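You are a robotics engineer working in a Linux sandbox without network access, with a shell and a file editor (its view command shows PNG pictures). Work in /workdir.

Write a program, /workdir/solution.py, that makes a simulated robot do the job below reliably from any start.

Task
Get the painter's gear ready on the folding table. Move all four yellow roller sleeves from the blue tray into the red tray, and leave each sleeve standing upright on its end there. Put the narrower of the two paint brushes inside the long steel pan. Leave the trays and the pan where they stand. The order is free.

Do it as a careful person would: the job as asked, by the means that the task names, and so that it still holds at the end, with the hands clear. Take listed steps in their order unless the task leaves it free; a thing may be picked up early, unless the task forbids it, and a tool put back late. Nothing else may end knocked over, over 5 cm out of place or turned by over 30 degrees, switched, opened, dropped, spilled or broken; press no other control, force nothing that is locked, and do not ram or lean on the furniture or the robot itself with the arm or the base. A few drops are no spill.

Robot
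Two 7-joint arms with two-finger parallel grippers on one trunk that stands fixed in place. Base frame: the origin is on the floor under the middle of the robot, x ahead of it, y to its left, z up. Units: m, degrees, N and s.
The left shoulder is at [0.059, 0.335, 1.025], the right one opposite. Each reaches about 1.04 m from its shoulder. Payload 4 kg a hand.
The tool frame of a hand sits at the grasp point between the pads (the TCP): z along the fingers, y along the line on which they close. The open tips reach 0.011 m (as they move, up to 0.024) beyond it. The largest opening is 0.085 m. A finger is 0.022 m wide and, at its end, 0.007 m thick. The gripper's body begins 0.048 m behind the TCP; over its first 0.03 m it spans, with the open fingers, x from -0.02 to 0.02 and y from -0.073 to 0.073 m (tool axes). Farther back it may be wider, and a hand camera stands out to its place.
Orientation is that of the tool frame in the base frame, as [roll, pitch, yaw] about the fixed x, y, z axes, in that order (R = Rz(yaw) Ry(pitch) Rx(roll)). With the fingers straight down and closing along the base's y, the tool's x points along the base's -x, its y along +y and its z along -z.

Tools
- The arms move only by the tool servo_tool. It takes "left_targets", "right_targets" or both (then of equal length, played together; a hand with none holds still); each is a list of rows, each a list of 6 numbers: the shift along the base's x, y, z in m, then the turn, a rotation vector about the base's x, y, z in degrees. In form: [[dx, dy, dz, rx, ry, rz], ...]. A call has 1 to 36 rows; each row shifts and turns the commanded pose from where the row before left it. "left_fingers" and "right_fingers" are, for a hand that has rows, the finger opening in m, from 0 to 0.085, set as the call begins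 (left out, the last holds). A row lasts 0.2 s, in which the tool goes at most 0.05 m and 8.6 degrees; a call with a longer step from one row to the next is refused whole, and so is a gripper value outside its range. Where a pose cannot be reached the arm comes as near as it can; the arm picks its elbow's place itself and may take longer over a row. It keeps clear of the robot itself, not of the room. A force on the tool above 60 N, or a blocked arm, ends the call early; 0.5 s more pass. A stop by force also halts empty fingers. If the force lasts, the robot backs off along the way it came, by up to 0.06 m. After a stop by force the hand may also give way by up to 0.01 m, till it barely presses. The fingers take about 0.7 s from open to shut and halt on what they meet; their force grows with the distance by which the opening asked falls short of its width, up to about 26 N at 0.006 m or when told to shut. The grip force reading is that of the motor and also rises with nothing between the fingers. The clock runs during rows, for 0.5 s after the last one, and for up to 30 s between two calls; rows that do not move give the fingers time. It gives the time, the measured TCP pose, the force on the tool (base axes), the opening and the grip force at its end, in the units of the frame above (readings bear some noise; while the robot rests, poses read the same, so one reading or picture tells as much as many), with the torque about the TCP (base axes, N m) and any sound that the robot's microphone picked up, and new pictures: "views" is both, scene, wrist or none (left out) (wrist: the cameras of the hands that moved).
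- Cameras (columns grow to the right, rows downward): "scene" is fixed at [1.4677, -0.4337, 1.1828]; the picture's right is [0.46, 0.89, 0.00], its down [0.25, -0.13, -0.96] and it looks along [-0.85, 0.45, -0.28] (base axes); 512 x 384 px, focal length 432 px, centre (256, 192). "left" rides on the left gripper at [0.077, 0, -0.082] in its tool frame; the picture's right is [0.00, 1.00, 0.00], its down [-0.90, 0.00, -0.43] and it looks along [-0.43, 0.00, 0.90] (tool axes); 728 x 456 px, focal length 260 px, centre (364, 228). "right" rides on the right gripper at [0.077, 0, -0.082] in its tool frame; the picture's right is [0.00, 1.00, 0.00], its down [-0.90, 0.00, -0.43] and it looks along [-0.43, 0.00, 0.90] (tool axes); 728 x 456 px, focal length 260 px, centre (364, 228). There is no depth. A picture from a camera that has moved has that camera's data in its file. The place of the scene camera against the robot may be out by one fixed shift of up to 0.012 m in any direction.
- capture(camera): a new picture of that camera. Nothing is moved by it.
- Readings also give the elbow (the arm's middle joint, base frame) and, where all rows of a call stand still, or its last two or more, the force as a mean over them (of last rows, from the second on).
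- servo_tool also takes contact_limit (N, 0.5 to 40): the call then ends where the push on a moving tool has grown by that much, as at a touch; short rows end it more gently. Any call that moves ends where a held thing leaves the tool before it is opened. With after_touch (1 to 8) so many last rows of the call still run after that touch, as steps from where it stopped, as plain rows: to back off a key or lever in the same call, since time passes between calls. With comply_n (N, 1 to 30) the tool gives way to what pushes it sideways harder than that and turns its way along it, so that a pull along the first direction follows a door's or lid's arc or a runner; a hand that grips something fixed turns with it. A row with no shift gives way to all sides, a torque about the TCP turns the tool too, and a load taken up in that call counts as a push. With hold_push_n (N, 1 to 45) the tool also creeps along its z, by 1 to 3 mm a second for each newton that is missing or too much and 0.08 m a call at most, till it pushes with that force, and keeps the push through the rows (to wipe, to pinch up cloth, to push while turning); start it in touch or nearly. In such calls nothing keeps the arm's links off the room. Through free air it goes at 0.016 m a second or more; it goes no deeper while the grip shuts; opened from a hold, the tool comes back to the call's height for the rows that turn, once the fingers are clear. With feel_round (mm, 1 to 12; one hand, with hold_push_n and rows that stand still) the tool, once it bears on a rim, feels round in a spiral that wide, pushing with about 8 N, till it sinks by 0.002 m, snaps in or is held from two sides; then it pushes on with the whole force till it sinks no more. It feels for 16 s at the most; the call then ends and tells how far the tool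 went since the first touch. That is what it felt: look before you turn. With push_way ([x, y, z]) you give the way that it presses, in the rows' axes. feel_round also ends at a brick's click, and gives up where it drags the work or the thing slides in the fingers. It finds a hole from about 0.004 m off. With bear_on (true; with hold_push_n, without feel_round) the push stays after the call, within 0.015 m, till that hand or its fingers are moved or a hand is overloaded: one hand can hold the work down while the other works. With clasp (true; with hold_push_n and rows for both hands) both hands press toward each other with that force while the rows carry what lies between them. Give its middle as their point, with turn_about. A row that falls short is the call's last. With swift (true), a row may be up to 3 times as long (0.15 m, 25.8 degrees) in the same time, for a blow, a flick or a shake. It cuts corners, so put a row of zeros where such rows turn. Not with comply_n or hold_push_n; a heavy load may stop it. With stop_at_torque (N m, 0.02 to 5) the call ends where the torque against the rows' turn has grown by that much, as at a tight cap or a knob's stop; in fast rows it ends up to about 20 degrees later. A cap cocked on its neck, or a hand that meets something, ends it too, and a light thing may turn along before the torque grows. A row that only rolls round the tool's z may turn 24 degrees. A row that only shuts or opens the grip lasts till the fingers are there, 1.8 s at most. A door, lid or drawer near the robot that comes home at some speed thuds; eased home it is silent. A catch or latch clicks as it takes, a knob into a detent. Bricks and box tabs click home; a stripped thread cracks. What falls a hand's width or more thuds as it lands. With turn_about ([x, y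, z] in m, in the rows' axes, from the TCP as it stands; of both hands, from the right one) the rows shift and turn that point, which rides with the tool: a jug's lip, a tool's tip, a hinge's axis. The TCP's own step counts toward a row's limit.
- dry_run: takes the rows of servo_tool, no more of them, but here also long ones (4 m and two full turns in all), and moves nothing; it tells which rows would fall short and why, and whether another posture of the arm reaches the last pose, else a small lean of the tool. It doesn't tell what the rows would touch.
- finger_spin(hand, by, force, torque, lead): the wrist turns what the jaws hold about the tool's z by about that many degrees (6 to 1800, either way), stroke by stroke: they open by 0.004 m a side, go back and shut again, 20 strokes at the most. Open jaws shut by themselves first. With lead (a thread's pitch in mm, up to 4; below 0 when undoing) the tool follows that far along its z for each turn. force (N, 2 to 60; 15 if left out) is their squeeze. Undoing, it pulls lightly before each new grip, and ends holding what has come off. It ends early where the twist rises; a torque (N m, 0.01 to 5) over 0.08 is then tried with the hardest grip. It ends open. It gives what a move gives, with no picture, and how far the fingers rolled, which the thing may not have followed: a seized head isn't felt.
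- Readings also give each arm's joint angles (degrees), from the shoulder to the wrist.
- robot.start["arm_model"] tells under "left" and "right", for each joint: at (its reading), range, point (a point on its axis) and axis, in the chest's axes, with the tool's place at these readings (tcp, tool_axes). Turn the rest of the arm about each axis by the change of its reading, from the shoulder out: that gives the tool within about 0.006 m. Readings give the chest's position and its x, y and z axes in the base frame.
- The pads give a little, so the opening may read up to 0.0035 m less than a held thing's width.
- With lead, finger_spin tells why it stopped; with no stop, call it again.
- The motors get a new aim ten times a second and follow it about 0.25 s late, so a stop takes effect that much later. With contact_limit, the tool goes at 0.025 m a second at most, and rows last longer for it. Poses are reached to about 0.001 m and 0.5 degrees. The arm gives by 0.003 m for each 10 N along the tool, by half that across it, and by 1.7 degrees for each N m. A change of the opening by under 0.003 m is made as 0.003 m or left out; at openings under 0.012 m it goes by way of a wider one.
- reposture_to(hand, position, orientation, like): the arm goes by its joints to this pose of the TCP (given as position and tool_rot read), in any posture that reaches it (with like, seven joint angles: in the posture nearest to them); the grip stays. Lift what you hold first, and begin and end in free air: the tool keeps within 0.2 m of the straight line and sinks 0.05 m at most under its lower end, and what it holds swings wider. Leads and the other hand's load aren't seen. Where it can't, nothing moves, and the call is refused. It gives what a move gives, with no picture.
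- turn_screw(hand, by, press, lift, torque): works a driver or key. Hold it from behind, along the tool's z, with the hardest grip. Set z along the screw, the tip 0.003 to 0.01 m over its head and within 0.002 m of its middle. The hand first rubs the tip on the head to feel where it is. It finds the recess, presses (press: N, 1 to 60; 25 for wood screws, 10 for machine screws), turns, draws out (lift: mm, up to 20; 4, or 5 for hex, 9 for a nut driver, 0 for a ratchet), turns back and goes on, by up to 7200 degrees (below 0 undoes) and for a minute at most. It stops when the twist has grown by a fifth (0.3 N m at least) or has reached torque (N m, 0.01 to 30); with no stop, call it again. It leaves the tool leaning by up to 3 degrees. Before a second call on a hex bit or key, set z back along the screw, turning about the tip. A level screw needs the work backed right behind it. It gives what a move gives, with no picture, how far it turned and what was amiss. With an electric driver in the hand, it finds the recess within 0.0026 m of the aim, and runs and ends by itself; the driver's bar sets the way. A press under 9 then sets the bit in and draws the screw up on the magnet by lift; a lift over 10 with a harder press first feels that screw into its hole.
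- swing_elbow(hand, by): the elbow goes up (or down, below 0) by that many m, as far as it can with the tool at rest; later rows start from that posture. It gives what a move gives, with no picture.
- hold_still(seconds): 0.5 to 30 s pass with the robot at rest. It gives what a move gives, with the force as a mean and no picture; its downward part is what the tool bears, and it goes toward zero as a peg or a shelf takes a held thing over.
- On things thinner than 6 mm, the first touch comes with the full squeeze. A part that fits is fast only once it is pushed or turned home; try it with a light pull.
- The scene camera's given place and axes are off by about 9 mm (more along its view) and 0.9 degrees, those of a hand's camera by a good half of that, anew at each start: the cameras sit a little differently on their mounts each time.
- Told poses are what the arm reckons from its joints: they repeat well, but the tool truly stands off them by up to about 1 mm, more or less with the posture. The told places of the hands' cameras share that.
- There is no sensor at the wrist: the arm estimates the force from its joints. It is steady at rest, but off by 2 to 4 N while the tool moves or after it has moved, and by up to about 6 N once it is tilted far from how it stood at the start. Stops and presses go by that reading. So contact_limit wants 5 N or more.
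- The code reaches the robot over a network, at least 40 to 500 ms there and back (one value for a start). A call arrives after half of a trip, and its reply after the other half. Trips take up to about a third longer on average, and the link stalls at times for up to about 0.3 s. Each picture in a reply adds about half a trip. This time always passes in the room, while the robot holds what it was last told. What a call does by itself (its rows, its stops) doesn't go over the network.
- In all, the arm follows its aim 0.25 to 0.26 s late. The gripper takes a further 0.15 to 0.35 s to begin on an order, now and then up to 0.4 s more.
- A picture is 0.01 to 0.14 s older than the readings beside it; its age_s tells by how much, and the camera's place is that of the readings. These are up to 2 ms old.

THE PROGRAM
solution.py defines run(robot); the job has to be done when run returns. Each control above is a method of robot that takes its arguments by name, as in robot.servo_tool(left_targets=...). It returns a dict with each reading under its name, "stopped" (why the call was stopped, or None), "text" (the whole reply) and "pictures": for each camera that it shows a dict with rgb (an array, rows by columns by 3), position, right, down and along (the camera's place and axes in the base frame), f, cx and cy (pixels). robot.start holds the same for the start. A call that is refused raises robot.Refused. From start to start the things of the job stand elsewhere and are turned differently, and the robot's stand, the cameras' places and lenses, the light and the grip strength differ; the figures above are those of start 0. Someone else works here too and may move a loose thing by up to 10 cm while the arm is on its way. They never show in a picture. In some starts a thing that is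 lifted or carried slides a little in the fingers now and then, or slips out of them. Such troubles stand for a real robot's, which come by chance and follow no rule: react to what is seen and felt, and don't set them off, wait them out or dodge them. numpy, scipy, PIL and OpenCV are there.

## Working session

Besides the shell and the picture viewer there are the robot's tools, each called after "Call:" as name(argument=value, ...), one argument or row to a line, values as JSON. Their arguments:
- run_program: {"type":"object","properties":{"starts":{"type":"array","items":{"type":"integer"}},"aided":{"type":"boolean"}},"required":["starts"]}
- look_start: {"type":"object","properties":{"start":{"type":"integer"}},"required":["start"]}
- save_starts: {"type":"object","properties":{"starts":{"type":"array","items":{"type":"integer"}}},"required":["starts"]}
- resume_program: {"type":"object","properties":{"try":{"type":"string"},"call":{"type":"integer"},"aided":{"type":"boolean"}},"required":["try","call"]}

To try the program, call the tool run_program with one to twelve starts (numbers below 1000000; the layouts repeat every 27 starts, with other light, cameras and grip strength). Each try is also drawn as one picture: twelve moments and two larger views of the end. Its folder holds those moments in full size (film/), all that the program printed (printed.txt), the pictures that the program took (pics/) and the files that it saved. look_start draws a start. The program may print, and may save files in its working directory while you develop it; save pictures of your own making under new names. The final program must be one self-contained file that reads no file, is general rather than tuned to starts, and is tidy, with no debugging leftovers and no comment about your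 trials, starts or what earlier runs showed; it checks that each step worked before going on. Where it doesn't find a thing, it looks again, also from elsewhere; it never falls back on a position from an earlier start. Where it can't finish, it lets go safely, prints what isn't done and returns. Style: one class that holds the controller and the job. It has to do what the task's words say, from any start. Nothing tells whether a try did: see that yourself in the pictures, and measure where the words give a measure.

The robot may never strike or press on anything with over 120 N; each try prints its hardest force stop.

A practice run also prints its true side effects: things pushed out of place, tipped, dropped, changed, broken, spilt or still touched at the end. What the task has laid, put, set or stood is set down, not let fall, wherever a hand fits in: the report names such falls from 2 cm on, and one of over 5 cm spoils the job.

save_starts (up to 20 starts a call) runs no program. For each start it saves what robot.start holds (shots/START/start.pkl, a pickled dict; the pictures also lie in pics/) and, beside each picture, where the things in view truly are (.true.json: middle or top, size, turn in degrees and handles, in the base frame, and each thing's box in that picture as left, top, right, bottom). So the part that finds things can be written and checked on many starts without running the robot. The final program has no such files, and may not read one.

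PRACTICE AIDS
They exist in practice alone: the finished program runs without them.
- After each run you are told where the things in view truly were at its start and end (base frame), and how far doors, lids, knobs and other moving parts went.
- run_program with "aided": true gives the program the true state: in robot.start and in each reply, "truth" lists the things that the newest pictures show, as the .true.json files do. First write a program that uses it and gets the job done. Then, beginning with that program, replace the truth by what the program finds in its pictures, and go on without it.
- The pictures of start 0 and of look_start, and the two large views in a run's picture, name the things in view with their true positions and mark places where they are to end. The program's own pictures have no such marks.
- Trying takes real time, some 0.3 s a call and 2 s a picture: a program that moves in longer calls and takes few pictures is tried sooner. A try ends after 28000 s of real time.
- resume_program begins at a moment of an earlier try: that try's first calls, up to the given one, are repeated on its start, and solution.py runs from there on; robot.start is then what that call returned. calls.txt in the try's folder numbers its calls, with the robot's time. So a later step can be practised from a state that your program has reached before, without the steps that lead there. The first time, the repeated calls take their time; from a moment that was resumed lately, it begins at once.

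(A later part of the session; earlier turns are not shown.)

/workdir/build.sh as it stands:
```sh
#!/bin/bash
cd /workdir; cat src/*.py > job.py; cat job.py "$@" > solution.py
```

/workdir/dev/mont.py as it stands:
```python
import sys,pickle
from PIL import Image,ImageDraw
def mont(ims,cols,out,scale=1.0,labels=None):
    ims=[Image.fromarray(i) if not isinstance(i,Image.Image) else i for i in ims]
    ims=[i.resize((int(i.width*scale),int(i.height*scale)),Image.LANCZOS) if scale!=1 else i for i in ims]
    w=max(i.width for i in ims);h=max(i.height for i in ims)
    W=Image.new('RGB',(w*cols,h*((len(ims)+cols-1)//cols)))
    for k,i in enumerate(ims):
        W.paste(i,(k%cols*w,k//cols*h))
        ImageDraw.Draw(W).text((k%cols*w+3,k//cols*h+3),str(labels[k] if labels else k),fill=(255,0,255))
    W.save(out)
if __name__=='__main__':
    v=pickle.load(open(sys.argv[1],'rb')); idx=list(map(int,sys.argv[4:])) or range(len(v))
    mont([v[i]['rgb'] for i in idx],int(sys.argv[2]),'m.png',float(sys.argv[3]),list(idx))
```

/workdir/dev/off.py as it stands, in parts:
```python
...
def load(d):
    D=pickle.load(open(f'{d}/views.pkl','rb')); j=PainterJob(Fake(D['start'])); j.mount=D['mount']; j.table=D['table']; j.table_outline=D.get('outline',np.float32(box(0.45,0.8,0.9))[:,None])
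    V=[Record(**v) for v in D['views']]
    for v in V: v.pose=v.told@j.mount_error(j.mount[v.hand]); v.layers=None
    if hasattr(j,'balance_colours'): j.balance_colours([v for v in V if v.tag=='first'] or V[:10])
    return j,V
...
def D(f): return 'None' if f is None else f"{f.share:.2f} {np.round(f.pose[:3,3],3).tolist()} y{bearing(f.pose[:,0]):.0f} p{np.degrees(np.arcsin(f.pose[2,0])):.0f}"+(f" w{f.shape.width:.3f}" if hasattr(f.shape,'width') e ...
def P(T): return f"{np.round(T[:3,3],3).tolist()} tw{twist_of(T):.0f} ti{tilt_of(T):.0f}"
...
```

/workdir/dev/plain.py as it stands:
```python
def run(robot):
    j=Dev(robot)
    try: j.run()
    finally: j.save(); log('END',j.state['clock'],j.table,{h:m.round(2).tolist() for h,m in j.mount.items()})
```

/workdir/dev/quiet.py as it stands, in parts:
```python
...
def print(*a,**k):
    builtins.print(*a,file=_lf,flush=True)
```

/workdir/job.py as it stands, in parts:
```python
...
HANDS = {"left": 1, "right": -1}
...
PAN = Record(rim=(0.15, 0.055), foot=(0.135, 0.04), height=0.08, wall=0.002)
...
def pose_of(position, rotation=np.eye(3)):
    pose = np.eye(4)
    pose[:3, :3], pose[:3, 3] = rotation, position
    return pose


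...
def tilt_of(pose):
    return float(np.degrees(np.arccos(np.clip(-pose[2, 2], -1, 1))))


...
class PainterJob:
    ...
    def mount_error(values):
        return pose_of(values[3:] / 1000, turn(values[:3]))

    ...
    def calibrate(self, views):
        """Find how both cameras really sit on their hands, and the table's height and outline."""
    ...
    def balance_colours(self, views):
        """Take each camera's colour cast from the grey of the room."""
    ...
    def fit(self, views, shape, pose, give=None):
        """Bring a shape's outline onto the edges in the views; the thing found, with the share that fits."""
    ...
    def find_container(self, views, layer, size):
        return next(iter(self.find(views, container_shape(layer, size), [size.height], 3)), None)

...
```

```bash
cd /workdir; ./build.sh dev/hook.py dev/plain.py; ls runs/018_start309 | head; sed -n '112,135p' runs/018_start309/calls.txt | tr '\n' ';'
```

```text
calls.txt
film
film.png
pics
printed.txt
solution.py
112 192.4 s capture;113 195.2 s servo_tool;114 195.4 s dry_run;115 198.3 s servo_tool;116 202.9 s servo_tool;117 203.1 s capture;118 203.4 s dry_run;119 208.1 s servo_tool;120 210.2 s servo_tool;121 212.6 s servo_tool;122 213.9 s servo_tool;123 216.4 s servo_tool;124 218.8 s servo_tool;125 221.5 s servo_tool;126 225.8 s servo_tool;127 225.9 s capture;128 226.2 s capture;129 229.1 s servo_tool;130 229.2 s capture;131 229.5 s capture;132 231.6 s servo_tool;133 231.8 s capture;134 232.0 s capture;135 235.0 s servo_tool;
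```

Call:
run_program(
  starts=[309,305],
  aided=true,
)

```text
start 309: the program ran to its end; ended at 335 s after 189 calls; force stops 0; side effects: none; picture: runs/019_start309/film.png
truly, at the start (base frame, m): roller sleeve middle [0.645, -0.16, 0.859], turned 0.0 degrees; brass tee bin top [0.69, -0.38, 0.744], turned 0.0 degrees; roller sleeve middle [0.645, -0.04, 0.859], turned 0.0 degrees; roller sleeve middle [0.735, -0.16, 0.859], turned 0.0 degrees; roller sleeve middle [0.735, -0.04, 0.859], turned 0.0 degrees; sash brush middle [0.948, 0.115, 0.748], turned 150.0 degrees; mud pan middle [0.68, 0.23, 0.78], turned 90.0 degrees; copper elbow bin middle [0.69, -0.1, 0.77], turned 0.0 degrees
truly, at the end (base frame, m): roller sleeve middle [0.644, -0.443, 0.859], turned 0.0 degrees; roller sleeve middle [0.645, -0.314, 0.859], turned 0.0 degrees; roller sleeve middle [0.734, -0.443, 0.859], turned 0.0 degrees; roller sleeve middle [0.736, -0.316, 0.859], turned 0.0 degrees; sash brush middle [0.68, 0.225, 0.752], turned 90.0 degrees; mud pan middle [0.68, 0.23, 0.78], turned 90.0 degrees
Looking again: the right hand lost what it held
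Looking again: the right hand lost what it held
Done.

start 305: the program ran to its end; ended at 248 s after 137 calls; force stops 0; side effects: none; picture: runs/019_start305/film.png
truly, at the start (base frame, m): roller sleeve middle [0.595, -0.11, 0.859], turned 0.0 degrees; brass tee bin top [0.64, -0.33, 0.744], turned 0.0 degrees; roller sleeve middle [0.595, 0.01, 0.859], turned 0.0 degrees; roller sleeve middle [0.685, -0.11, 0.859], turned 0.0 degrees; roller sleeve middle [0.685, 0.01, 0.859], turned 0.0 degrees; sash brush middle [0.898, 0.165, 0.748], turned 150.0 degrees; mud pan middle [0.63, 0.28, 0.78], turned 90.0 degrees; copper elbow bin middle [0.64, -0.05, 0.77], turned 0.0 degrees; brass tee bin middle [0.64, -0.33, 0.77], turned 0.0 degrees
truly, at the end (base frame, m): roller sleeve middle [0.595, -0.393, 0.859], turned 0.0 degrees; roller sleeve middle [0.595, -0.266, 0.859], turned 0.0 degrees; roller sleeve middle [0.684, -0.395, 0.859], turned 0.0 degrees; roller sleeve middle [0.685, -0.266, 0.859], turned 0.0 degrees; sash brush middle [0.632, 0.272, 0.752], turned 91.0 degrees; mud pan middle [0.63, 0.28, 0.78], turned 90.0 degrees
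Done.
```

```bash
cd /workdir; ./build.sh; for s in 309 305; do echo == $s; sed -n '/rests_in_pan/,$p' runs/019_start$s/log.txt | sed -e 's/ j\[[^]]*\]//' -e 's/ err[0-9.]*//' | grep -E 'CHOOSE|steel|UNREACH|SETBACK|held thing|true|TEXT|^   brush' | cut -c1-330; done
```

```text
== 309
CHOOSE 0.4s 0.89 [0.95, 0.116, 0.747] y150 p0 w0.052 rests_in_pan ('left', '[0.975, 0.101, 0.766] tw-30 ti50', np.float64(0.047))
      true [0.948, 0.115, 0.748] 150.0 0
      true [0.948, 0.115, 0.748] 150.0 0
   FIT 57 steel 0.48 [0.689, 0.235, 0.82] y88 p0 n 22 shift [7.4, 1.9, 0.0]
      true [0.68, 0.235, 0.904] 90.0 18
SETBACK 304.7
   brush 0.87 [0.682, 0.225, 0.747] y90 p0 w0.051 wide 0.84 [0.956, -0.081, 0.747] y168 p0 w0.075 
SETBACK 320.7
== 305
CHOOSE 0.5s 0.89 [0.898, 0.162, 0.747] y150 p0 w0.051 rests_in_pan ('left', '[0.929, 0.145, 0.768] tw-30 ti36', np.float64(0.047))
      true [0.898, 0.165, 0.748] 150.0 0
      true [0.898, 0.165, 0.748] 150.0 0
   FIT 36 steel 0.80 [0.631, 0.276, 0.819] y90 p0 n 56 shift [1.9, -2.1, 0.0]
      true [0.629, 0.28, 0.891] 89.0 14
SETBACK 216.5
   brush 0.91 [0.631, 0.267, 0.747] y91 p0 w0.051 wide 0.81 [0.906, -0.034, 0.747] y168 p0 w0.074 
SETBACK 232.9
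```

```bash
cd /workdir; grep -B2 -A8 'held thing' runs/019_start309/log.txt | sed -e 's/ j\[[^]]*\]//' -e 's/ err[0-9.]*//' | grep -vE '^   brush|SURVEY' | cut -c1-190; ls runs/018_start309/pics | grep -c png; ls runs/018_start309/pics | grep png | sed -n '35,38p'; cat runs/018_start309/pics/$(ls runs/018_start309/pics | grep json | sed -n 37p) | head -c 700
```

```text
  87.6 r n7 [0.7324, -0.1587, 0.9484] tw-0 ti28 o0.0283 g28.6 F[0.4, -1.8, 4.9] [0.031] 
  90.6 r n8 [0.7324, -0.1592, 1.0569] tw-0 ti28 o0.032 g17.2 F[-0.3, 0.3, -2.3]  
  91.9 r n19 [0.7324, -0.1875, 1.0579] tw0 ti28 o0.0308 g0.1 F[1.3, 0.0, -1.0]  stopped in row 4 (right hand): the held thing left the tool; the comma
  93.2 r n3 [0.7325, -0.1877, 1.0578] tw0 ti28 o0.0308 g0.0 F[1.5, -0.1, -1.2]  
SETBACK 93.2
  94.7 r n4 [0.7321, -0.1877, 1.1195] tw0 ti28 o0.0308 g0.0 F[0.1, -1.2, 0.1]  
   sleeves 0.97 [0.732, -0.166, 0.974] y0 p0 | 0.96 [0.736, -0.039, 0.974] y0 p0 | 0.95 [0.646, -0.039, 0.974] y0 p0 | 0.97 [0.644, -0.442, 0.974] y0 p0
  119.7 l n7 [0.4994, 0.5793, 1.1191] tw-0 ti16 o0.0851 g0.0 F[-0.9, 1.1, 0.2]  
CHOOSE 0.3s 0.97 [0.732, -0.166, 0.974] y0 p0 rests_in_tray ('right', '[0.73, -0.166, 0.947] tw0 ti28', 0.085)
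--
   FIT 34 red 0.92 [0.69, -0.378, 0.8] y90 p0 n 88 shift [0.7, 0.9, 0.0]
      true [0.734, -0.443, 0.918] -1.0 1
  141.8 r n7 [0.7329, -0.4425, 0.9873] tw0 ti29 o0.0313 g0.1 F[1.8, -1.4, 2.5]  stopped in row 7 (right hand): the held thing left the tool; the comma
  143.1 r n3 [0.733, -0.443, 0.9878] tw0 ti29 o0.0313 g0.6 F[2.1, -2.3, 3.1]  
SETBACK 143.1
  145.0 r n6 [0.7328, -0.4425, 1.1182] tw0 ti28 o0.0313 g0.0 F[1.2, -0.6, -0.5]  
   sleeves 0.96 [0.736, -0.039, 0.974] y0 p0 | 0.95 [0.646, -0.039, 0.974] y0 p0 | 0.97 [0.644, -0.442, 0.974] y0 p0 | 0.97 [0.733, -0.442, 0.974] y0 p0
  170.2 l n7 [0.4987, 0.5794, 1.1191] tw-0 ti16 o0.0851 g0.0 F[0.4, -0.8, 0.5]  
CHOOSE 0.2s 0.97 [0.733, -0.442, 0.974] y0 p0 rests_in_tray ('right', '[0.731, -0.442, 0.947] tw0 ti28', 0.085)
59
114_right.png
120_right.png
128_right.png
134_left.png
{"position": [0.763, -0.3126, 1.1579], "right": [0.0004, -1.0, -0.0005], "down": [-0.9992, -0.0004, -0.0404], "along": [0.0404, 0.0005, -0.9992], "f": 260.2, "cx": 364.0, "cy": 228.0, "age_s": 0.025}
```

```bash
cd /workdir; awk '/CHOOSE/{n++} n==2||n==3' runs/019_start309/log.txt | sed -e 's/ j\[[^]]*\]//' -e 's/ err[0-9.]*//' -e 's/ tw-*0 ti2[89]//' | grep -vE '^   (brush|sleeves)|SURVEY' | cut -c1-130; grep -h -o 'r n7 .* o0.0[23][0-9]* g[0-9.]* .*\[0.031\]' runs/01[0-9]_*/log.txt | sed -e 's/.* o\(0.0[0-9]*\) g\([0-9.]*\) .*/\1 \2/' | awk '{printf "%.3f\n",$1}' | sort | uniq -c
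```

```text
CHOOSE 0.3s 0.97 [0.735, -0.159, 0.974] y0 p0 rests_in_tray ('right', '[0.733, -0.159, 0.947]', 0.085)
  78.9 r n13 [0.733, -0.1596, 1.0316] o0.0851 g0.0 F[0.5, -1.0, 1.5] [0.085] 
   FIT 22 pale 0.89 [0.735, -0.159, 0.974] y0 p0 n 24 shift [-0.1, 0.1, 0.0]
      true [0.735, -0.16, 0.859] 0.0 0
  80.7 r n4 [0.7326, -0.1592, 0.9979] o0.0851 g0.1 F[1.0, -1.4, 0.1]  
  83.9 r n13 [0.733, -0.159, 0.9471] o0.0851 g0.2 F[1.0, -1.4, 1.8] [10] 
   FIT 23 pale 0.89 [0.735, -0.159, 0.974] y0 p0 n 24 shift [-0.0, -0.1, 0.0]
      true [0.735, -0.16, 0.859] 0.0 0
  87.6 r n7 [0.7324, -0.1587, 0.9484] o0.0283 g28.6 F[0.4, -1.8, 4.9] [0.031] 
  90.6 r n8 [0.7324, -0.1592, 1.0569] o0.032 g17.2 F[-0.3, 0.3, -2.3]  
  91.9 r n19 [0.7324, -0.1875, 1.0579] o0.0308 g0.1 F[1.3, 0.0, -1.0]  stopped in row 4 (right hand): the held thing left the tool
  93.2 r n3 [0.7325, -0.1877, 1.0578] o0.0308 g0.0 F[1.5, -0.1, -1.2]  
SETBACK 93.2
  94.7 r n4 [0.7321, -0.1877, 1.1195] o0.0308 g0.0 F[0.1, -1.2, 0.1]  
  119.7 l n7 [0.4994, 0.5793, 1.1191] tw-0 ti16 o0.0851 g0.0 F[-0.9, 1.1, 0.2]  
CHOOSE 0.3s 0.97 [0.732, -0.166, 0.974] y0 p0 rests_in_tray ('right', '[0.73, -0.166, 0.947]', 0.085)
  122.5 r n10 [0.7305, -0.1663, 1.0316] o0.0851 g0.0 F[0.5, -1.2, 0.2] [0.085] 
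   FIT 32 pale 0.89 [0.732, -0.166, 0.974] y0 p0 n 24 shift [-0.1, 0.0, 0.0]
      true [0.732, -0.166, 0.859] -1.0 0
  124.3 r n4 [0.7304, -0.1657, 0.9977] o0.0851 g0.1 F[2.0, -0.8, 0.7]  
  127.5 r n13 [0.7303, -0.1656, 0.9467] o0.0851 g0.0 F[1.2, -1.2, 0.0] [10] 
   FIT 33 pale 0.89 [0.732, -0.166, 0.974] y0 p0 n 24 shift [-0.1, -0.2, 0.0]
      true [0.732, -0.166, 0.859] -1.0 0
  131.1 r n7 [0.7304, -0.1659, 0.9473] o0.0368 g7.6 F[0.7, -1.0, 0.3] [0.031] 
  134.1 r n8 [0.7306, -0.1661, 1.057] o0.0331 g5.2 F[1.4, -0.7, -0.8]  
  138.3 r n18 [0.7323, -0.443, 1.0569] o0.0331 g11.3 F[1.3, 0.0, -1.8]  
   FIT 34 red 0.92 [0.69, -0.378, 0.8] y90 p0 n 88 shift [0.7, 0.9, 0.0]
      true [0.734, -0.443, 0.918] -1.0 1
  141.8 r n7 [0.7329, -0.4425, 0.9873] o0.0313 g0.1 F[1.8, -1.4, 2.5]  stopped in row 7 (right hand): the held thing left the tool
  143.1 r n3 [0.733, -0.443, 0.9878] o0.0313 g0.6 F[2.1, -2.3, 3.1]  
SETBACK 143.1
  145.0 r n6 [0.7328, -0.4425, 1.1182] o0.0313 g0.0 F[1.2, -0.6, -0.5]  
  170.2 l n7 [0.4987, 0.5794, 1.1191] tw-0 ti16 o0.0851 g0.0 F[0.4, -0.8, 0.5]  
      2 0.028
     18 0.033
    137 0.034
     36 0.035
      2 0.037
```

```bash
cd /workdir; cat > dev/t21.py <<'E'
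"""replay the pan look of an unaided try from its saved pictures"""
from off import *
import json,os
from PIL import Image
d='runs/018_start309/pics'; j,_=load('runs/019_start309'); V=[]
for f in sorted(glob.glob(d+'/*.png')):
    n,h=os.path.basename(f)[:-4].split('_')
    if h=='scene' or int(n)==0: continue
    c=json.load(open(f[:-4]+'.json')); told=pose_of(c['position'],np.array([c['right'],c['down'],c['along']]).T)
    cam=pose_of((0.077,0,-0.082),np.array([[0,1,0],[-0.9026,0,-0.4305],[-0.4305,0,0.9026]]).T)
    V.append(Record(hand=h,rgb=np.array(Image.open(f).convert('RGB')),f=c['f'],centre=np.array([c['cx'],c['cy']])-0.5,told=told,pose=told,tool=told@np.linalg.inv(cam),opening=0.085,layers=None,n=n))
j.mount={h:np.zeros(6) for h in HANDS}; print(j.calibrate(V[:10]))
for v in V: v.pose=v.told@j.mount_error(j.mount[v.hand])
j.balance_colours(V[:10]); pan=j.find_container(V[10:18],'steel',PAN); print('survey',D(pan))
for v in V[18:]:
    if v.hand=='left' and tilt_of(v.tool)>55:
        v.opening=0.022; f=j.fit([v],pan.shape,pan.pose); print(v.n,P(v.tool),D(f),f.visible)
        if f.share<0.5: print('   search again:',D(j.find_container([v],'steel',PAN)))
E
python3 dev/t21.py
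```

```text
True
survey 0.76 [0.681, 0.233, 0.82] y90 p0
143 [0.683, 0.211, 0.928] tw-90 ti68 0.50 [0.682, 0.233, 0.82] y90 p0 35
180 [0.684, 0.212, 0.928] tw-89 ti68 0.48 [0.678, 0.233, 0.82] y89 p0 30
   search again: None
```

```bash
cd /workdir && ls && cmp solution.py final_v2.py && wc -l src/*.py
```

```text
build.sh
dev
final_v1.py
final_v2.py
job.py
job_before.py
m.png
m2.png
m_scene.png
pics
runs
shots
solution.py
src
src_bak1
src_bak2
start0
summ.py
  109 src/00_head.py
   87 src/05_shapes.py
   35 src/07_gripper.py
   98 src/10_motion.py
   93 src/20_camera.py
  197 src/30_seeing.py
  153 src/40_planning.py
  130 src/50_handling.py
  130 src/60_survey.py
    3 src/99_run.py
 1035 total
```

```bash
cd /workdir && cat src/00_head.py src/05_shapes.py src/07_gripper.py src/10_motion.py src/20_camera.py
```

```text
"""Stand the four roller sleeves in the red tray and lay the narrow brush in the steel pan.

The hand cameras are calibrated from a first survey. Known shapes are then fitted to their
pictures, and every pick and place is chosen for reach and clearance, looked at again from
close by, and checked afterwards. Lengths are in m and angles in degrees, in the base frame.
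"""
from contextlib import suppress
from functools import lru_cache
from heapq import merge
from itertools import combinations, islice, product
from types import SimpleNamespace as Record

import cv2
import numpy as np
from scipy.optimize import least_squares
from scipy.spatial.transform import Rotation

HANDS = {"left": 1, "right": -1}
UP = np.array([0.0, 0.0, 1.0])

# Sizes of the things; a pair is half a length and half a width.
SLEEVE_RADIUS, SLEEVE_BORE, SLEEVE_LENGTH, SLEEVE_COUNT = 0.0283, 0.018, 0.23, 4
TRAY = Record(rim=(0.125, 0.095), foot=(0.125, 0.095), height=0.06, wall=0.005)
PAN = Record(rim=(0.15, 0.055), foot=(0.135, 0.04), height=0.08, wall=0.002)
FLOOR = 0.004
SLOTS = ((-0.064, -0.045), (-0.064, 0.045), (0.064, -0.045), (0.064, 0.045))
# A brush's x runs from its middle toward the bristles; the handle is given as (x, half width).
BRUSH_END, BRUSH_THICKNESS, FERRULE = 0.12, 0.015, (0.026, 0.06)
HANDLE = ((-0.119, 0.0075), (-0.041, 0.0123), (0.006, 0.0075))
BRUSH_WIDTHS = 0.051, 0.076

# The arm and its gripper.
WRIST_BACK, WRIST_REACH, WIDE_OPEN, FINGER_HALF_WIDTH = 0.31, 0.722, 0.085, 0.011
ELBOW_UP = [0, 30, 0, 70, 0, 60, 0]

# Rows of pictures over the table (x, tilt, first shift along y), and how often the job may start over.
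SURVEY_ROWS = ((0.74, 33, 0.14), (0.57, 25, -0.14), (0.5, 15, 0.2), (0.66, 45, -0.07))
ROUNDS = 10

# The cell of a plan, and how far a fit may shift (m) and turn (degrees) a thing about its own axes.
CELL = 0.003
LEVEL, FREE = np.array([0.02, 0.02, 0, 0, 0, 10]), np.array([0.02, 0.02, 0.02, 0, 15, 10])


def unit(vector):
    return vector / np.linalg.norm(vector, axis=-1, keepdims=True)


def turn(rotation_vector):
    return Rotation.from_rotvec(rotation_vector, degrees=True).as_matrix()


def turn_of(rotation):
    return Rotation.from_matrix(rotation).as_rotvec(degrees=True)


def bearing(vector):
    return float(np.degrees(np.arctan2(vector[1], vector[0])))


def pose_of(position, rotation=np.eye(3)):
    pose = np.eye(4)
    pose[:3, :3], pose[:3, 3] = rotation, position
    return pose


def shifted(pose, shift):
    return pose_of(pose[:3, 3] + shift, pose[:3, :3])


def to_base(pose, points):
    return np.asarray(points) @ pose[:3, :3].T + pose[:3, 3]


def to_local(pose, points):
    return (np.asarray(points) - pose[:3, 3]) @ pose[:3, :3]


def attitude(twist, tilt, toward=None):
    """Fingers down and camera toward `twist`, then tilted toward a bearing (by default the same)."""
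    side = np.radians(twist if toward is None else toward)
    swing = turn(tilt * np.array([np.sin(side), -np.cos(side), 0.0]))
    return swing @ turn(twist * UP) @ np.diag([1.0, -1.0, -1.0])


def tilt_of(pose):
    return float(np.degrees(np.arccos(np.clip(-pose[2, 2], -1, 1))))


def twist_of(pose):
    """The bearing of the hand's camera side, with the tilt taken out."""
    return bearing((pose[0, 0] - pose[1, 1], pose[1, 0] + pose[0, 1]))


def between(start, end, shares):
    """Poses at these shares of the straight way from one pose to another."""
    shares = np.asarray(shares, float)[:, None]
    poses = np.tile(np.eye(4), (len(shares), 1, 1))
    poses[:, :3, :3] = turn(shares * turn_of(end[:3, :3] @ start[:3, :3].T)) @ start[:3, :3]
    poses[:, :3, 3] = start[:3, 3] + shares * (end[:3, 3] - start[:3, 3])
    return poses


def gap(start, end):
    """Distance and angle between two poses."""
    cosine = (np.sum(end[:3, :3] * start[:3, :3]) - 1) / 2
    return np.linalg.norm(end[:3, 3] - start[:3, 3]), np.degrees(np.arccos(np.clip(cosine, -1, 1)))


def box(half_length, half_width, middle=0.0):
    return np.array([(-1, -1), (1, -1), (1, 1), (-1, 1)]) * (half_length, half_width) + (middle, 0)


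def circle(radius):
    angles = np.radians(np.arange(0, 360, 30))
    return radius * np.c_[np.cos(angles), np.sin(angles)]


def mirrored(side):
    """A whole outline from its half on one side of the x axis."""
    return np.r_[side, np.array(side)[::-1] * (1, -1)]


def solid(*slices):
    """The corners of a body from pairs of an outline and its height."""
    return np.vstack([np.c_[outline, np.full(len(outline), z)] for outline, z in slices])


def box_distance(points, half_sizes):
    beyond = abs(points) - half_sizes
    return np.linalg.norm(np.maximum(beyond, 0), axis=-1) + np.minimum(beyond.max(-1), 0)


def sleeve_distance(along, across):
    return box_distance(np.c_[along, np.linalg.norm(across, axis=1)], (SLEEVE_LENGTH / 2, SLEEVE_RADIUS))


# A shape has `patterns` that must all score at `least` so much in a plan (a view from straight above) of one
# colour `layer`, at one of its `yaws`; convex `parts` that a fit may move by `give` till they match the edges
# in the layer `outline`; and a function that gives the `distance` of points from it.

def container_shape(layer, size):
    """The origin is the middle of the rim, with x along the length."""
    def distance(points):
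        depth = -points[:, 2]
        section = size.rim + np.clip(depth / size.height, 0, 1)[:, None] * np.subtract(size.foot, size.rim)
        beyond = box_distance(points[:, :2], section)
        wall = box_distance(np.c_[beyond + size.wall / 2, depth - size.height], (size.wall / 2, size.height))
        return np.minimum(wall, np.maximum(beyond, size.height - FLOOR - depth))

    if layer == "steel":
        rim = np.subtract(size.rim, size.wall / 2)
        outline, patterns = "edge", [[(box(size.wall, rim[1 - axis], side * rim[axis])[:, ::sign], sign)]
                                     for axis, sign in enumerate((1, -1)) for side in (-1, 1)]
    else:
        outline, patterns = layer, [[(box(*np.add(size.rim, grown)), value)
                                     for grown, value in ((0.015, -1), (0, 1), (-0.012, 0))]]
    return Record(layer=layer, outline=outline, least=0.3, yaws=range(0, 180, 3), give=LEVEL, size=size,
                  patterns=patterns, parts=[solid((box(*size.rim), 0), (box(*size.foot), -size.height))],
                  distance=distance)


def brush_shape(width, on_edge=False):
    """A brush that lies flat or on its edge, with z up either way."""
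    axes = [0, 2, 1] if on_edge else [0, 1, 2]

    def half_sizes(x):
        half_widths = np.interp(x, *zip(*HANDLE, (FERRULE[0], width / 2)))
        return np.stack(np.broadcast_arrays(BRUSH_END, half_widths, BRUSH_THICKNESS / 2), -1)[..., axes]

    wood = [mirrored(HANDLE), mirrored([HANDLE[-1], (FERRULE[0], width / 2)]),
            mirrored([(FERRULE[1], width / 2), (BRUSH_END, width / 2)])]
    limit = half_sizes(BRUSH_END)[:2]
    margin = mirrored([(-BRUSH_END - 0.012, 0.025), (0, 0.025), (BRUSH_END + 0.012, limit[1] + 0.025)])
    patterns = [[(margin, -1), *((np.clip(part, -limit, limit), 1) for part in wood)]]
    if on_edge:
        patterns.append([(box(half_length, limit[1], np.mean(FERRULE)), value)
                         for half_length, value in ((0.045, 1), (0.012, -1))])
    return Record(layer="wood", outline="wood", least=0.45, yaws=range(0, 360, 4), give=FREE, width=width,
                  patterns=patterns, half_sizes=half_sizes,
                  parts=[solid((part, -BRUSH_THICKNESS / 3), (part, BRUSH_THICKNESS / 2))[:, axes] for part in wood],
                  distance=lambda points: box_distance(points, half_sizes(points[:, 0])))


# A standing sleeve has its origin at its top, a fallen one in its middle, with x along it.
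STANDING = Record(layer="pale", outline="dark", least=0.4, yaws=[0], give=LEVEL * (1, 1, 0, 0, 0, 0),
                  patterns=[[(circle(SLEEVE_RADIUS), 1), (circle(SLEEVE_BORE), -1)]],
                  parts=[solid((circle(SLEEVE_BORE), 0))],
                  distance=lambda points: sleeve_distance(points[:, 2] + SLEEVE_LENGTH / 2, points[:, :2]))
FALLEN = Record(layer="yellow", outline="yellow", least=0.35, yaws=range(0, 180, 5), give=FREE,
                patterns=[[(box(SLEEVE_LENGTH / 2 + 0.015, SLEEVE_RADIUS + 0.015), -1),
                           (box(SLEEVE_LENGTH / 2, SLEEVE_RADIUS), 1)]],
                parts=[solid(*((circle(SLEEVE_RADIUS), end * SLEEVE_LENGTH / 2) for end in (-1, 1)))[:, ::-1]],
                distance=lambda points: sleeve_distance(points[:, 0], points[:, 1:]))


def links(opening):
    """One side of the gripper as bars in the tool frame: (y, z) to (y, z), half width, half depth."""
    swing = np.arcsin((opening / 2 - 0.0055) / 0.0575)
    drive = np.radians(32.5) - swing
    joint = np.array([opening / 2 + 0.0077, 0.0575 * np.cos(swing) - 0.0775])
    heel, root = joint + [0.018, -0.0065], np.array([0.0306, -0.0835])
    knuckle = root + 0.0318 * np.array([np.cos(drive), np.sin(drive)])
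    pad = np.array([opening / 2 + 0.0036, joint[1]])
    return [(pad + [0, 0.008], pad + [0, 0.0412], FINGER_HALF_WIDTH, 0.0036),
            (joint + [0.001, 0.018], joint, 0.0135, 0.006),
            (joint + [0.002, 0.012], heel, 0.0135, 0.006),
            (joint, np.array([0.0132, -0.0775]), 0.0195, 0.006),
            (heel, knuckle, 0.011, 0.0055),
            (knuckle, root, 0.011, 0.006),
            (np.array([0.0, -0.075]), np.array([0.03, -0.075]), 0.03, 0.012)]


def fingertip(opening):
    """How far the fingers reach beyond the grasp point."""
    _, pad_end, _, depth = links(opening)[0]
    return pad_end[1] + depth


@lru_cache(maxsize=None)
def hand_balls(opening):
    """The camera, wrist and gripper as balls in the tool frame: rows of x, y, z and radius."""
    balls = [(0.08, 0, -0.095, 0.03), (0.05, 0, -0.12, 0.025)]
    balls += [(0, 0, -back, 0.038 if back < 0.14 else 0.047) for back in np.arange(0.105, WRIST_BACK, 0.025)]
    for start, end, width, depth in links(opening):
        middles = np.linspace(start, end, int(np.linalg.norm(end - start) / depth) + 2)
        balls += [(x * (width - depth), side * y, z, depth)
                  for (y, z), x, side in product(middles, (-1, 0, 1), (1, -1))]
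    return np.array(balls)


class PainterJob:
    """The controller of both arms, what their cameras have found, and the job itself."""

    def __init__(self, robot):
        self.robot = robot
        self.setbacks = RuntimeError, ValueError, robot.Refused
        self.state = dict(robot.start)
        self.aim = {hand: self.tool(hand) for hand in HANDS}
        chest = np.array(self.state["chest position"])
        arms = self.state["arm_model"]
        self.shoulder = {hand: chest + arms[hand]["point"][1] for hand in HANDS}
        self.mount = {hand: np.zeros(6) for hand in HANDS}
        self.gains = {hand: np.ones(3) for hand in HANDS}
        self.table = self.table_outline = None
        self.high = 1.12
        self.red = self.blue = self.pan = self.brush = self.wide_brush = None
        self.sleeves = []
        self.stood_at = []
        self.load = None

    # ---------------------------------------------------------------- moving the arms

    def tool(self, hand):
        rotation = Rotation.from_euler("xyz", self.state[hand + "_tool_rot"], degrees=True)
        return pose_of(self.state[hand + "_position"], rotation.as_matrix())

    def opening(self, hand):
        return self.state[hand + "_opening"]

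    @staticmethod
    def rows_through(poses):
        return [[*map(float, b[:3, 3] - a[:3, 3]), *map(float, turn_of(b[:3, :3] @ a[:3, :3].T))]
                for a, b in zip(poses, poses[1:])]

    def servo(self, tracks, **options):
        """Play one pose a row for each hand in `tracks`; returns why it stopped, or None."""
        for first in range(0, len(next(iter(tracks.values()))), 36):
            parts = {hand: list(track[first:first + 36]) for hand, track in tracks.items()}
            targets = {hand + "_targets": self.rows_through([self.aim[hand], *part])
                       for hand, part in parts.items()}
            reply = self.robot.servo_tool(**targets, **options)
            self.state.update(reply)
            stopped = reply["stopped"]
            for hand, part in parts.items():
                off, angle = gap(self.tool(hand), part[-1])
                if not stopped and (off > 0.008 or angle > 3):
                    stopped = "fell short"
                self.aim[hand] = self.tool(hand) if stopped else part[-1]
            if stopped:
                return stopped
        return None

    def track(self, hand, waypoints, step=0.045, at_least=1):
        """One pose a row through the waypoints, easing into and out of each leg."""
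        poses, start = [], self.aim[hand]
        for end in waypoints:
            distance, angle = gap(start, end)
            count = max(int(np.ceil(1.5 * max(distance / step, angle / min(8.2, 250 * step)))), at_least)
            share = np.arange(1, count + 1) / count
            poses.extend(between(start, end, share * share * (3 - 2 * share)))
            start = end
        return poses

    def move(self, hand, *waypoints, step=0.045, fingers=None):
        options = {} if fingers is None else {hand + "_fingers": fingers}
        poses = self.track(hand, waypoints, step)
        return self.servo({hand: poses + poses[-1:]}, **options)

    def move_both(self, goals, **options):
        count = max(len(self.track(hand, [goal])) for hand, goal in goals.items())
        return self.servo({hand: self.track(hand, [goal], at_least=count) + [goal]
                           for hand, goal in goals.items()}, **options)

    def feel(self, hand, goal, force=6.0):
        """Go slowly toward the goal; returns why the hand stopped before it, or None."""
        count = int(gap(self.aim[hand], goal)[0] / 0.004) + 1
        track = between(self.aim[hand], goal, np.arange(1, count + 1) / count)
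        return self.servo({hand: track}, contact_limit=force)

    def set_fingers(self, hand, opening, rows=5):
        self.servo({hand: [self.aim[hand]] * rows}, **{hand + "_fingers": float(opening)})

    def unwind(self, hand):
        """Bring an arm whose elbow has wandered aside back to its plain posture."""
        if abs(self.state[hand + "_joint angles"][2]) > 55:
            with suppress(self.robot.Refused):
                self.state.update(self.robot.reposture_to(hand=hand, position=self.state[hand + "_position"],
                                                          orientation=self.state[hand + "_tool_rot"], like=ELBOW_UP))
                self.aim[hand] = self.tool(hand)

    def reachable(self, hand, waypoints):
        """Whether the arm's own controller can follow these waypoints from where it is."""
        rows = self.rows_through([self.aim[hand], *waypoints])
        try:
            return "fall short" not in self.robot.dry_run(**{hand + "_targets": rows})["text"]
        except self.robot.Refused:
            return False

    # ---------------------------------------------------------------- cameras

    def snap(self, hand):
        """A new picture of a hand's camera, as a view."""
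        picture = self.robot.capture(camera=hand)["pictures"][hand]
        axes = np.array([picture["right"], picture["down"], picture["along"]]).T
        view = Record(hand=hand, rgb=np.asarray(picture["rgb"], np.uint8), f=picture["f"],
                      centre=np.array([picture["cx"], picture["cy"]]) - 0.5,
                      told=pose_of(picture["position"], axes), tool=self.tool(hand),
                      opening=self.opening(hand), layers=None)
        view.pose = view.told @ self.mount_error(self.mount[hand])
        return view

    @staticmethod
    def mount_error(values):
        return pose_of(values[3:] / 1000, turn(values[:3]))

    @staticmethod
    def project(view, points):
        local = to_local(view.pose, points)
        return local[..., :2] / np.maximum(local[..., 2:], 1e-3) * view.f + view.centre

    @staticmethod
    def rays(view, pixels):
        flat = (np.asarray(pixels, float) - view.centre) / view.f
        return unit(np.concatenate([flat, np.ones_like(flat[..., :1])], -1))

    def match_features(self, views):
        """Rays to the same features in pairs of views: (first view, second view, ray, ray)."""
        detector, found = cv2.SIFT_create(1200, contrastThreshold=0.015), []
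        for view in views:
            grey = cv2.GaussianBlur(cv2.cvtColor(view.rgb, cv2.COLOR_RGB2GRAY), (0, 0), 0.6)
            keys, marks = detector.detectAndCompute(grey, self.unhidden(view, margin=0.012))
            found.append((self.rays(view, [np.array(key.pt) - 0.25 for key in keys]), marks)
                         if len(keys) > 2 else None)
        matches = []
        for i, j in combinations(range(len(views)), 2):
            if found[i] and found[j]:
                matches += [(i, j, found[i][0][best.queryIdx], found[j][0][best.trainIdx])
                            for best, second in cv2.BFMatcher().knnMatch(found[i][1], found[j][1], k=2)
                            if best.distance < 0.72 * second.distance]
        return [np.array(column) for column in zip(*matches)]

    def calibrate(self, views):
        """Find how both cameras really sit on their hands, and the table's height and outline."""
        matches = self.match_features(views)
        if not matches:
            return False

        def meet(values):
            errors = {hand: self.mount_error(part) for hand, part in zip(HANDS, values.reshape(2, 6))}
            poses = np.array([view.told @ errors[view.hand] for view in views])
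            first, second = poses[matches[0]], poses[matches[1]]
            a = np.einsum("nij,nj->ni", first[:, :3, :3], matches[2])
            b = np.einsum("nij,nj->ni", second[:, :3, :3], matches[3])
            base, normal = second[:, :3, 3] - first[:, :3, 3], np.cross(a, b)
            spread = np.linalg.norm(normal, axis=1) + 1e-9
            ranges = np.array([np.sum(np.cross(base, ray) * normal, 1) for ray in (b, a)]) / spread ** 2
            miss = np.sum(base * normal, 1) / spread / (np.hypot(*ranges) + 1e-9) * views[0].f
            return miss, first[:, :3, 3] + a * ranges[0][:, None], ranges.min(0), spread

        miss, _, ranges, spread = meet(np.zeros(12))
        sound = (abs(miss) < 15) & (ranges > 0.15) & (ranges < 2) & (spread > 0.05)
        matches = [column[sound] for column in matches]
        values, usual = np.zeros(12), np.tile([0.5, 0.5, 0.5, 4, 4, 8], 2)
        for tolerance in (2.0, 0.4):
            values = least_squares(lambda v: np.r_[meet(v)[0], 0.3 * v / usual], values,
                                   loss="cauchy", f_scale=tolerance, x_scale=usual).x
        miss, points, _, spread = meet(values)
        good = abs(miss) < 0.7
        points = points[good & (spread > 0.15) & (points[:, 0] > 0.3) & (points[:, 2] > 0.4)]
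        heights = points[:, 2]
        hands = np.array([view.hand for view in views])[matches[0][good]]
        if len(heights) < 100 or min(np.sum(hands == hand) for hand in HANDS) < 100:
            return False
        commonest = heights[np.argmax([np.sum(abs(heights - z) < 0.003) for z in heights])]
        top = points[abs(heights - commonest) < 0.004]
        self.table, self.table_outline = float(np.median(top[:, 2])), cv2.convexHull(np.float32(top[:, :2]))
        self.mount = dict(zip(HANDS, values.reshape(2, 6)))
        for view in views:
            view.pose = view.told @ self.mount_error(self.mount[view.hand])
        return True

    def unhidden(self, view, margin=0.002):
        """The pixels of a view that its own gripper doesn't cover."""
        mask = np.full(view.rgb.shape[:2], 255, np.uint8)
        for (start, end, width, depth), side in product(links(view.opening), (1, -1)):
            corners = [(x * (width + margin), side * (y + dy * (depth + margin)), z + dz * (depth + margin))
                       for y, z in (start, end) for x, dy, dz in product((-1, 1), repeat=3)]
            pixels = np.clip(self.project(view, to_base(view.tool, corners)), -4000, 4000)
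            cv2.fillConvexPoly(mask, cv2.convexHull(np.int32(pixels)), 0)
        return mask
```

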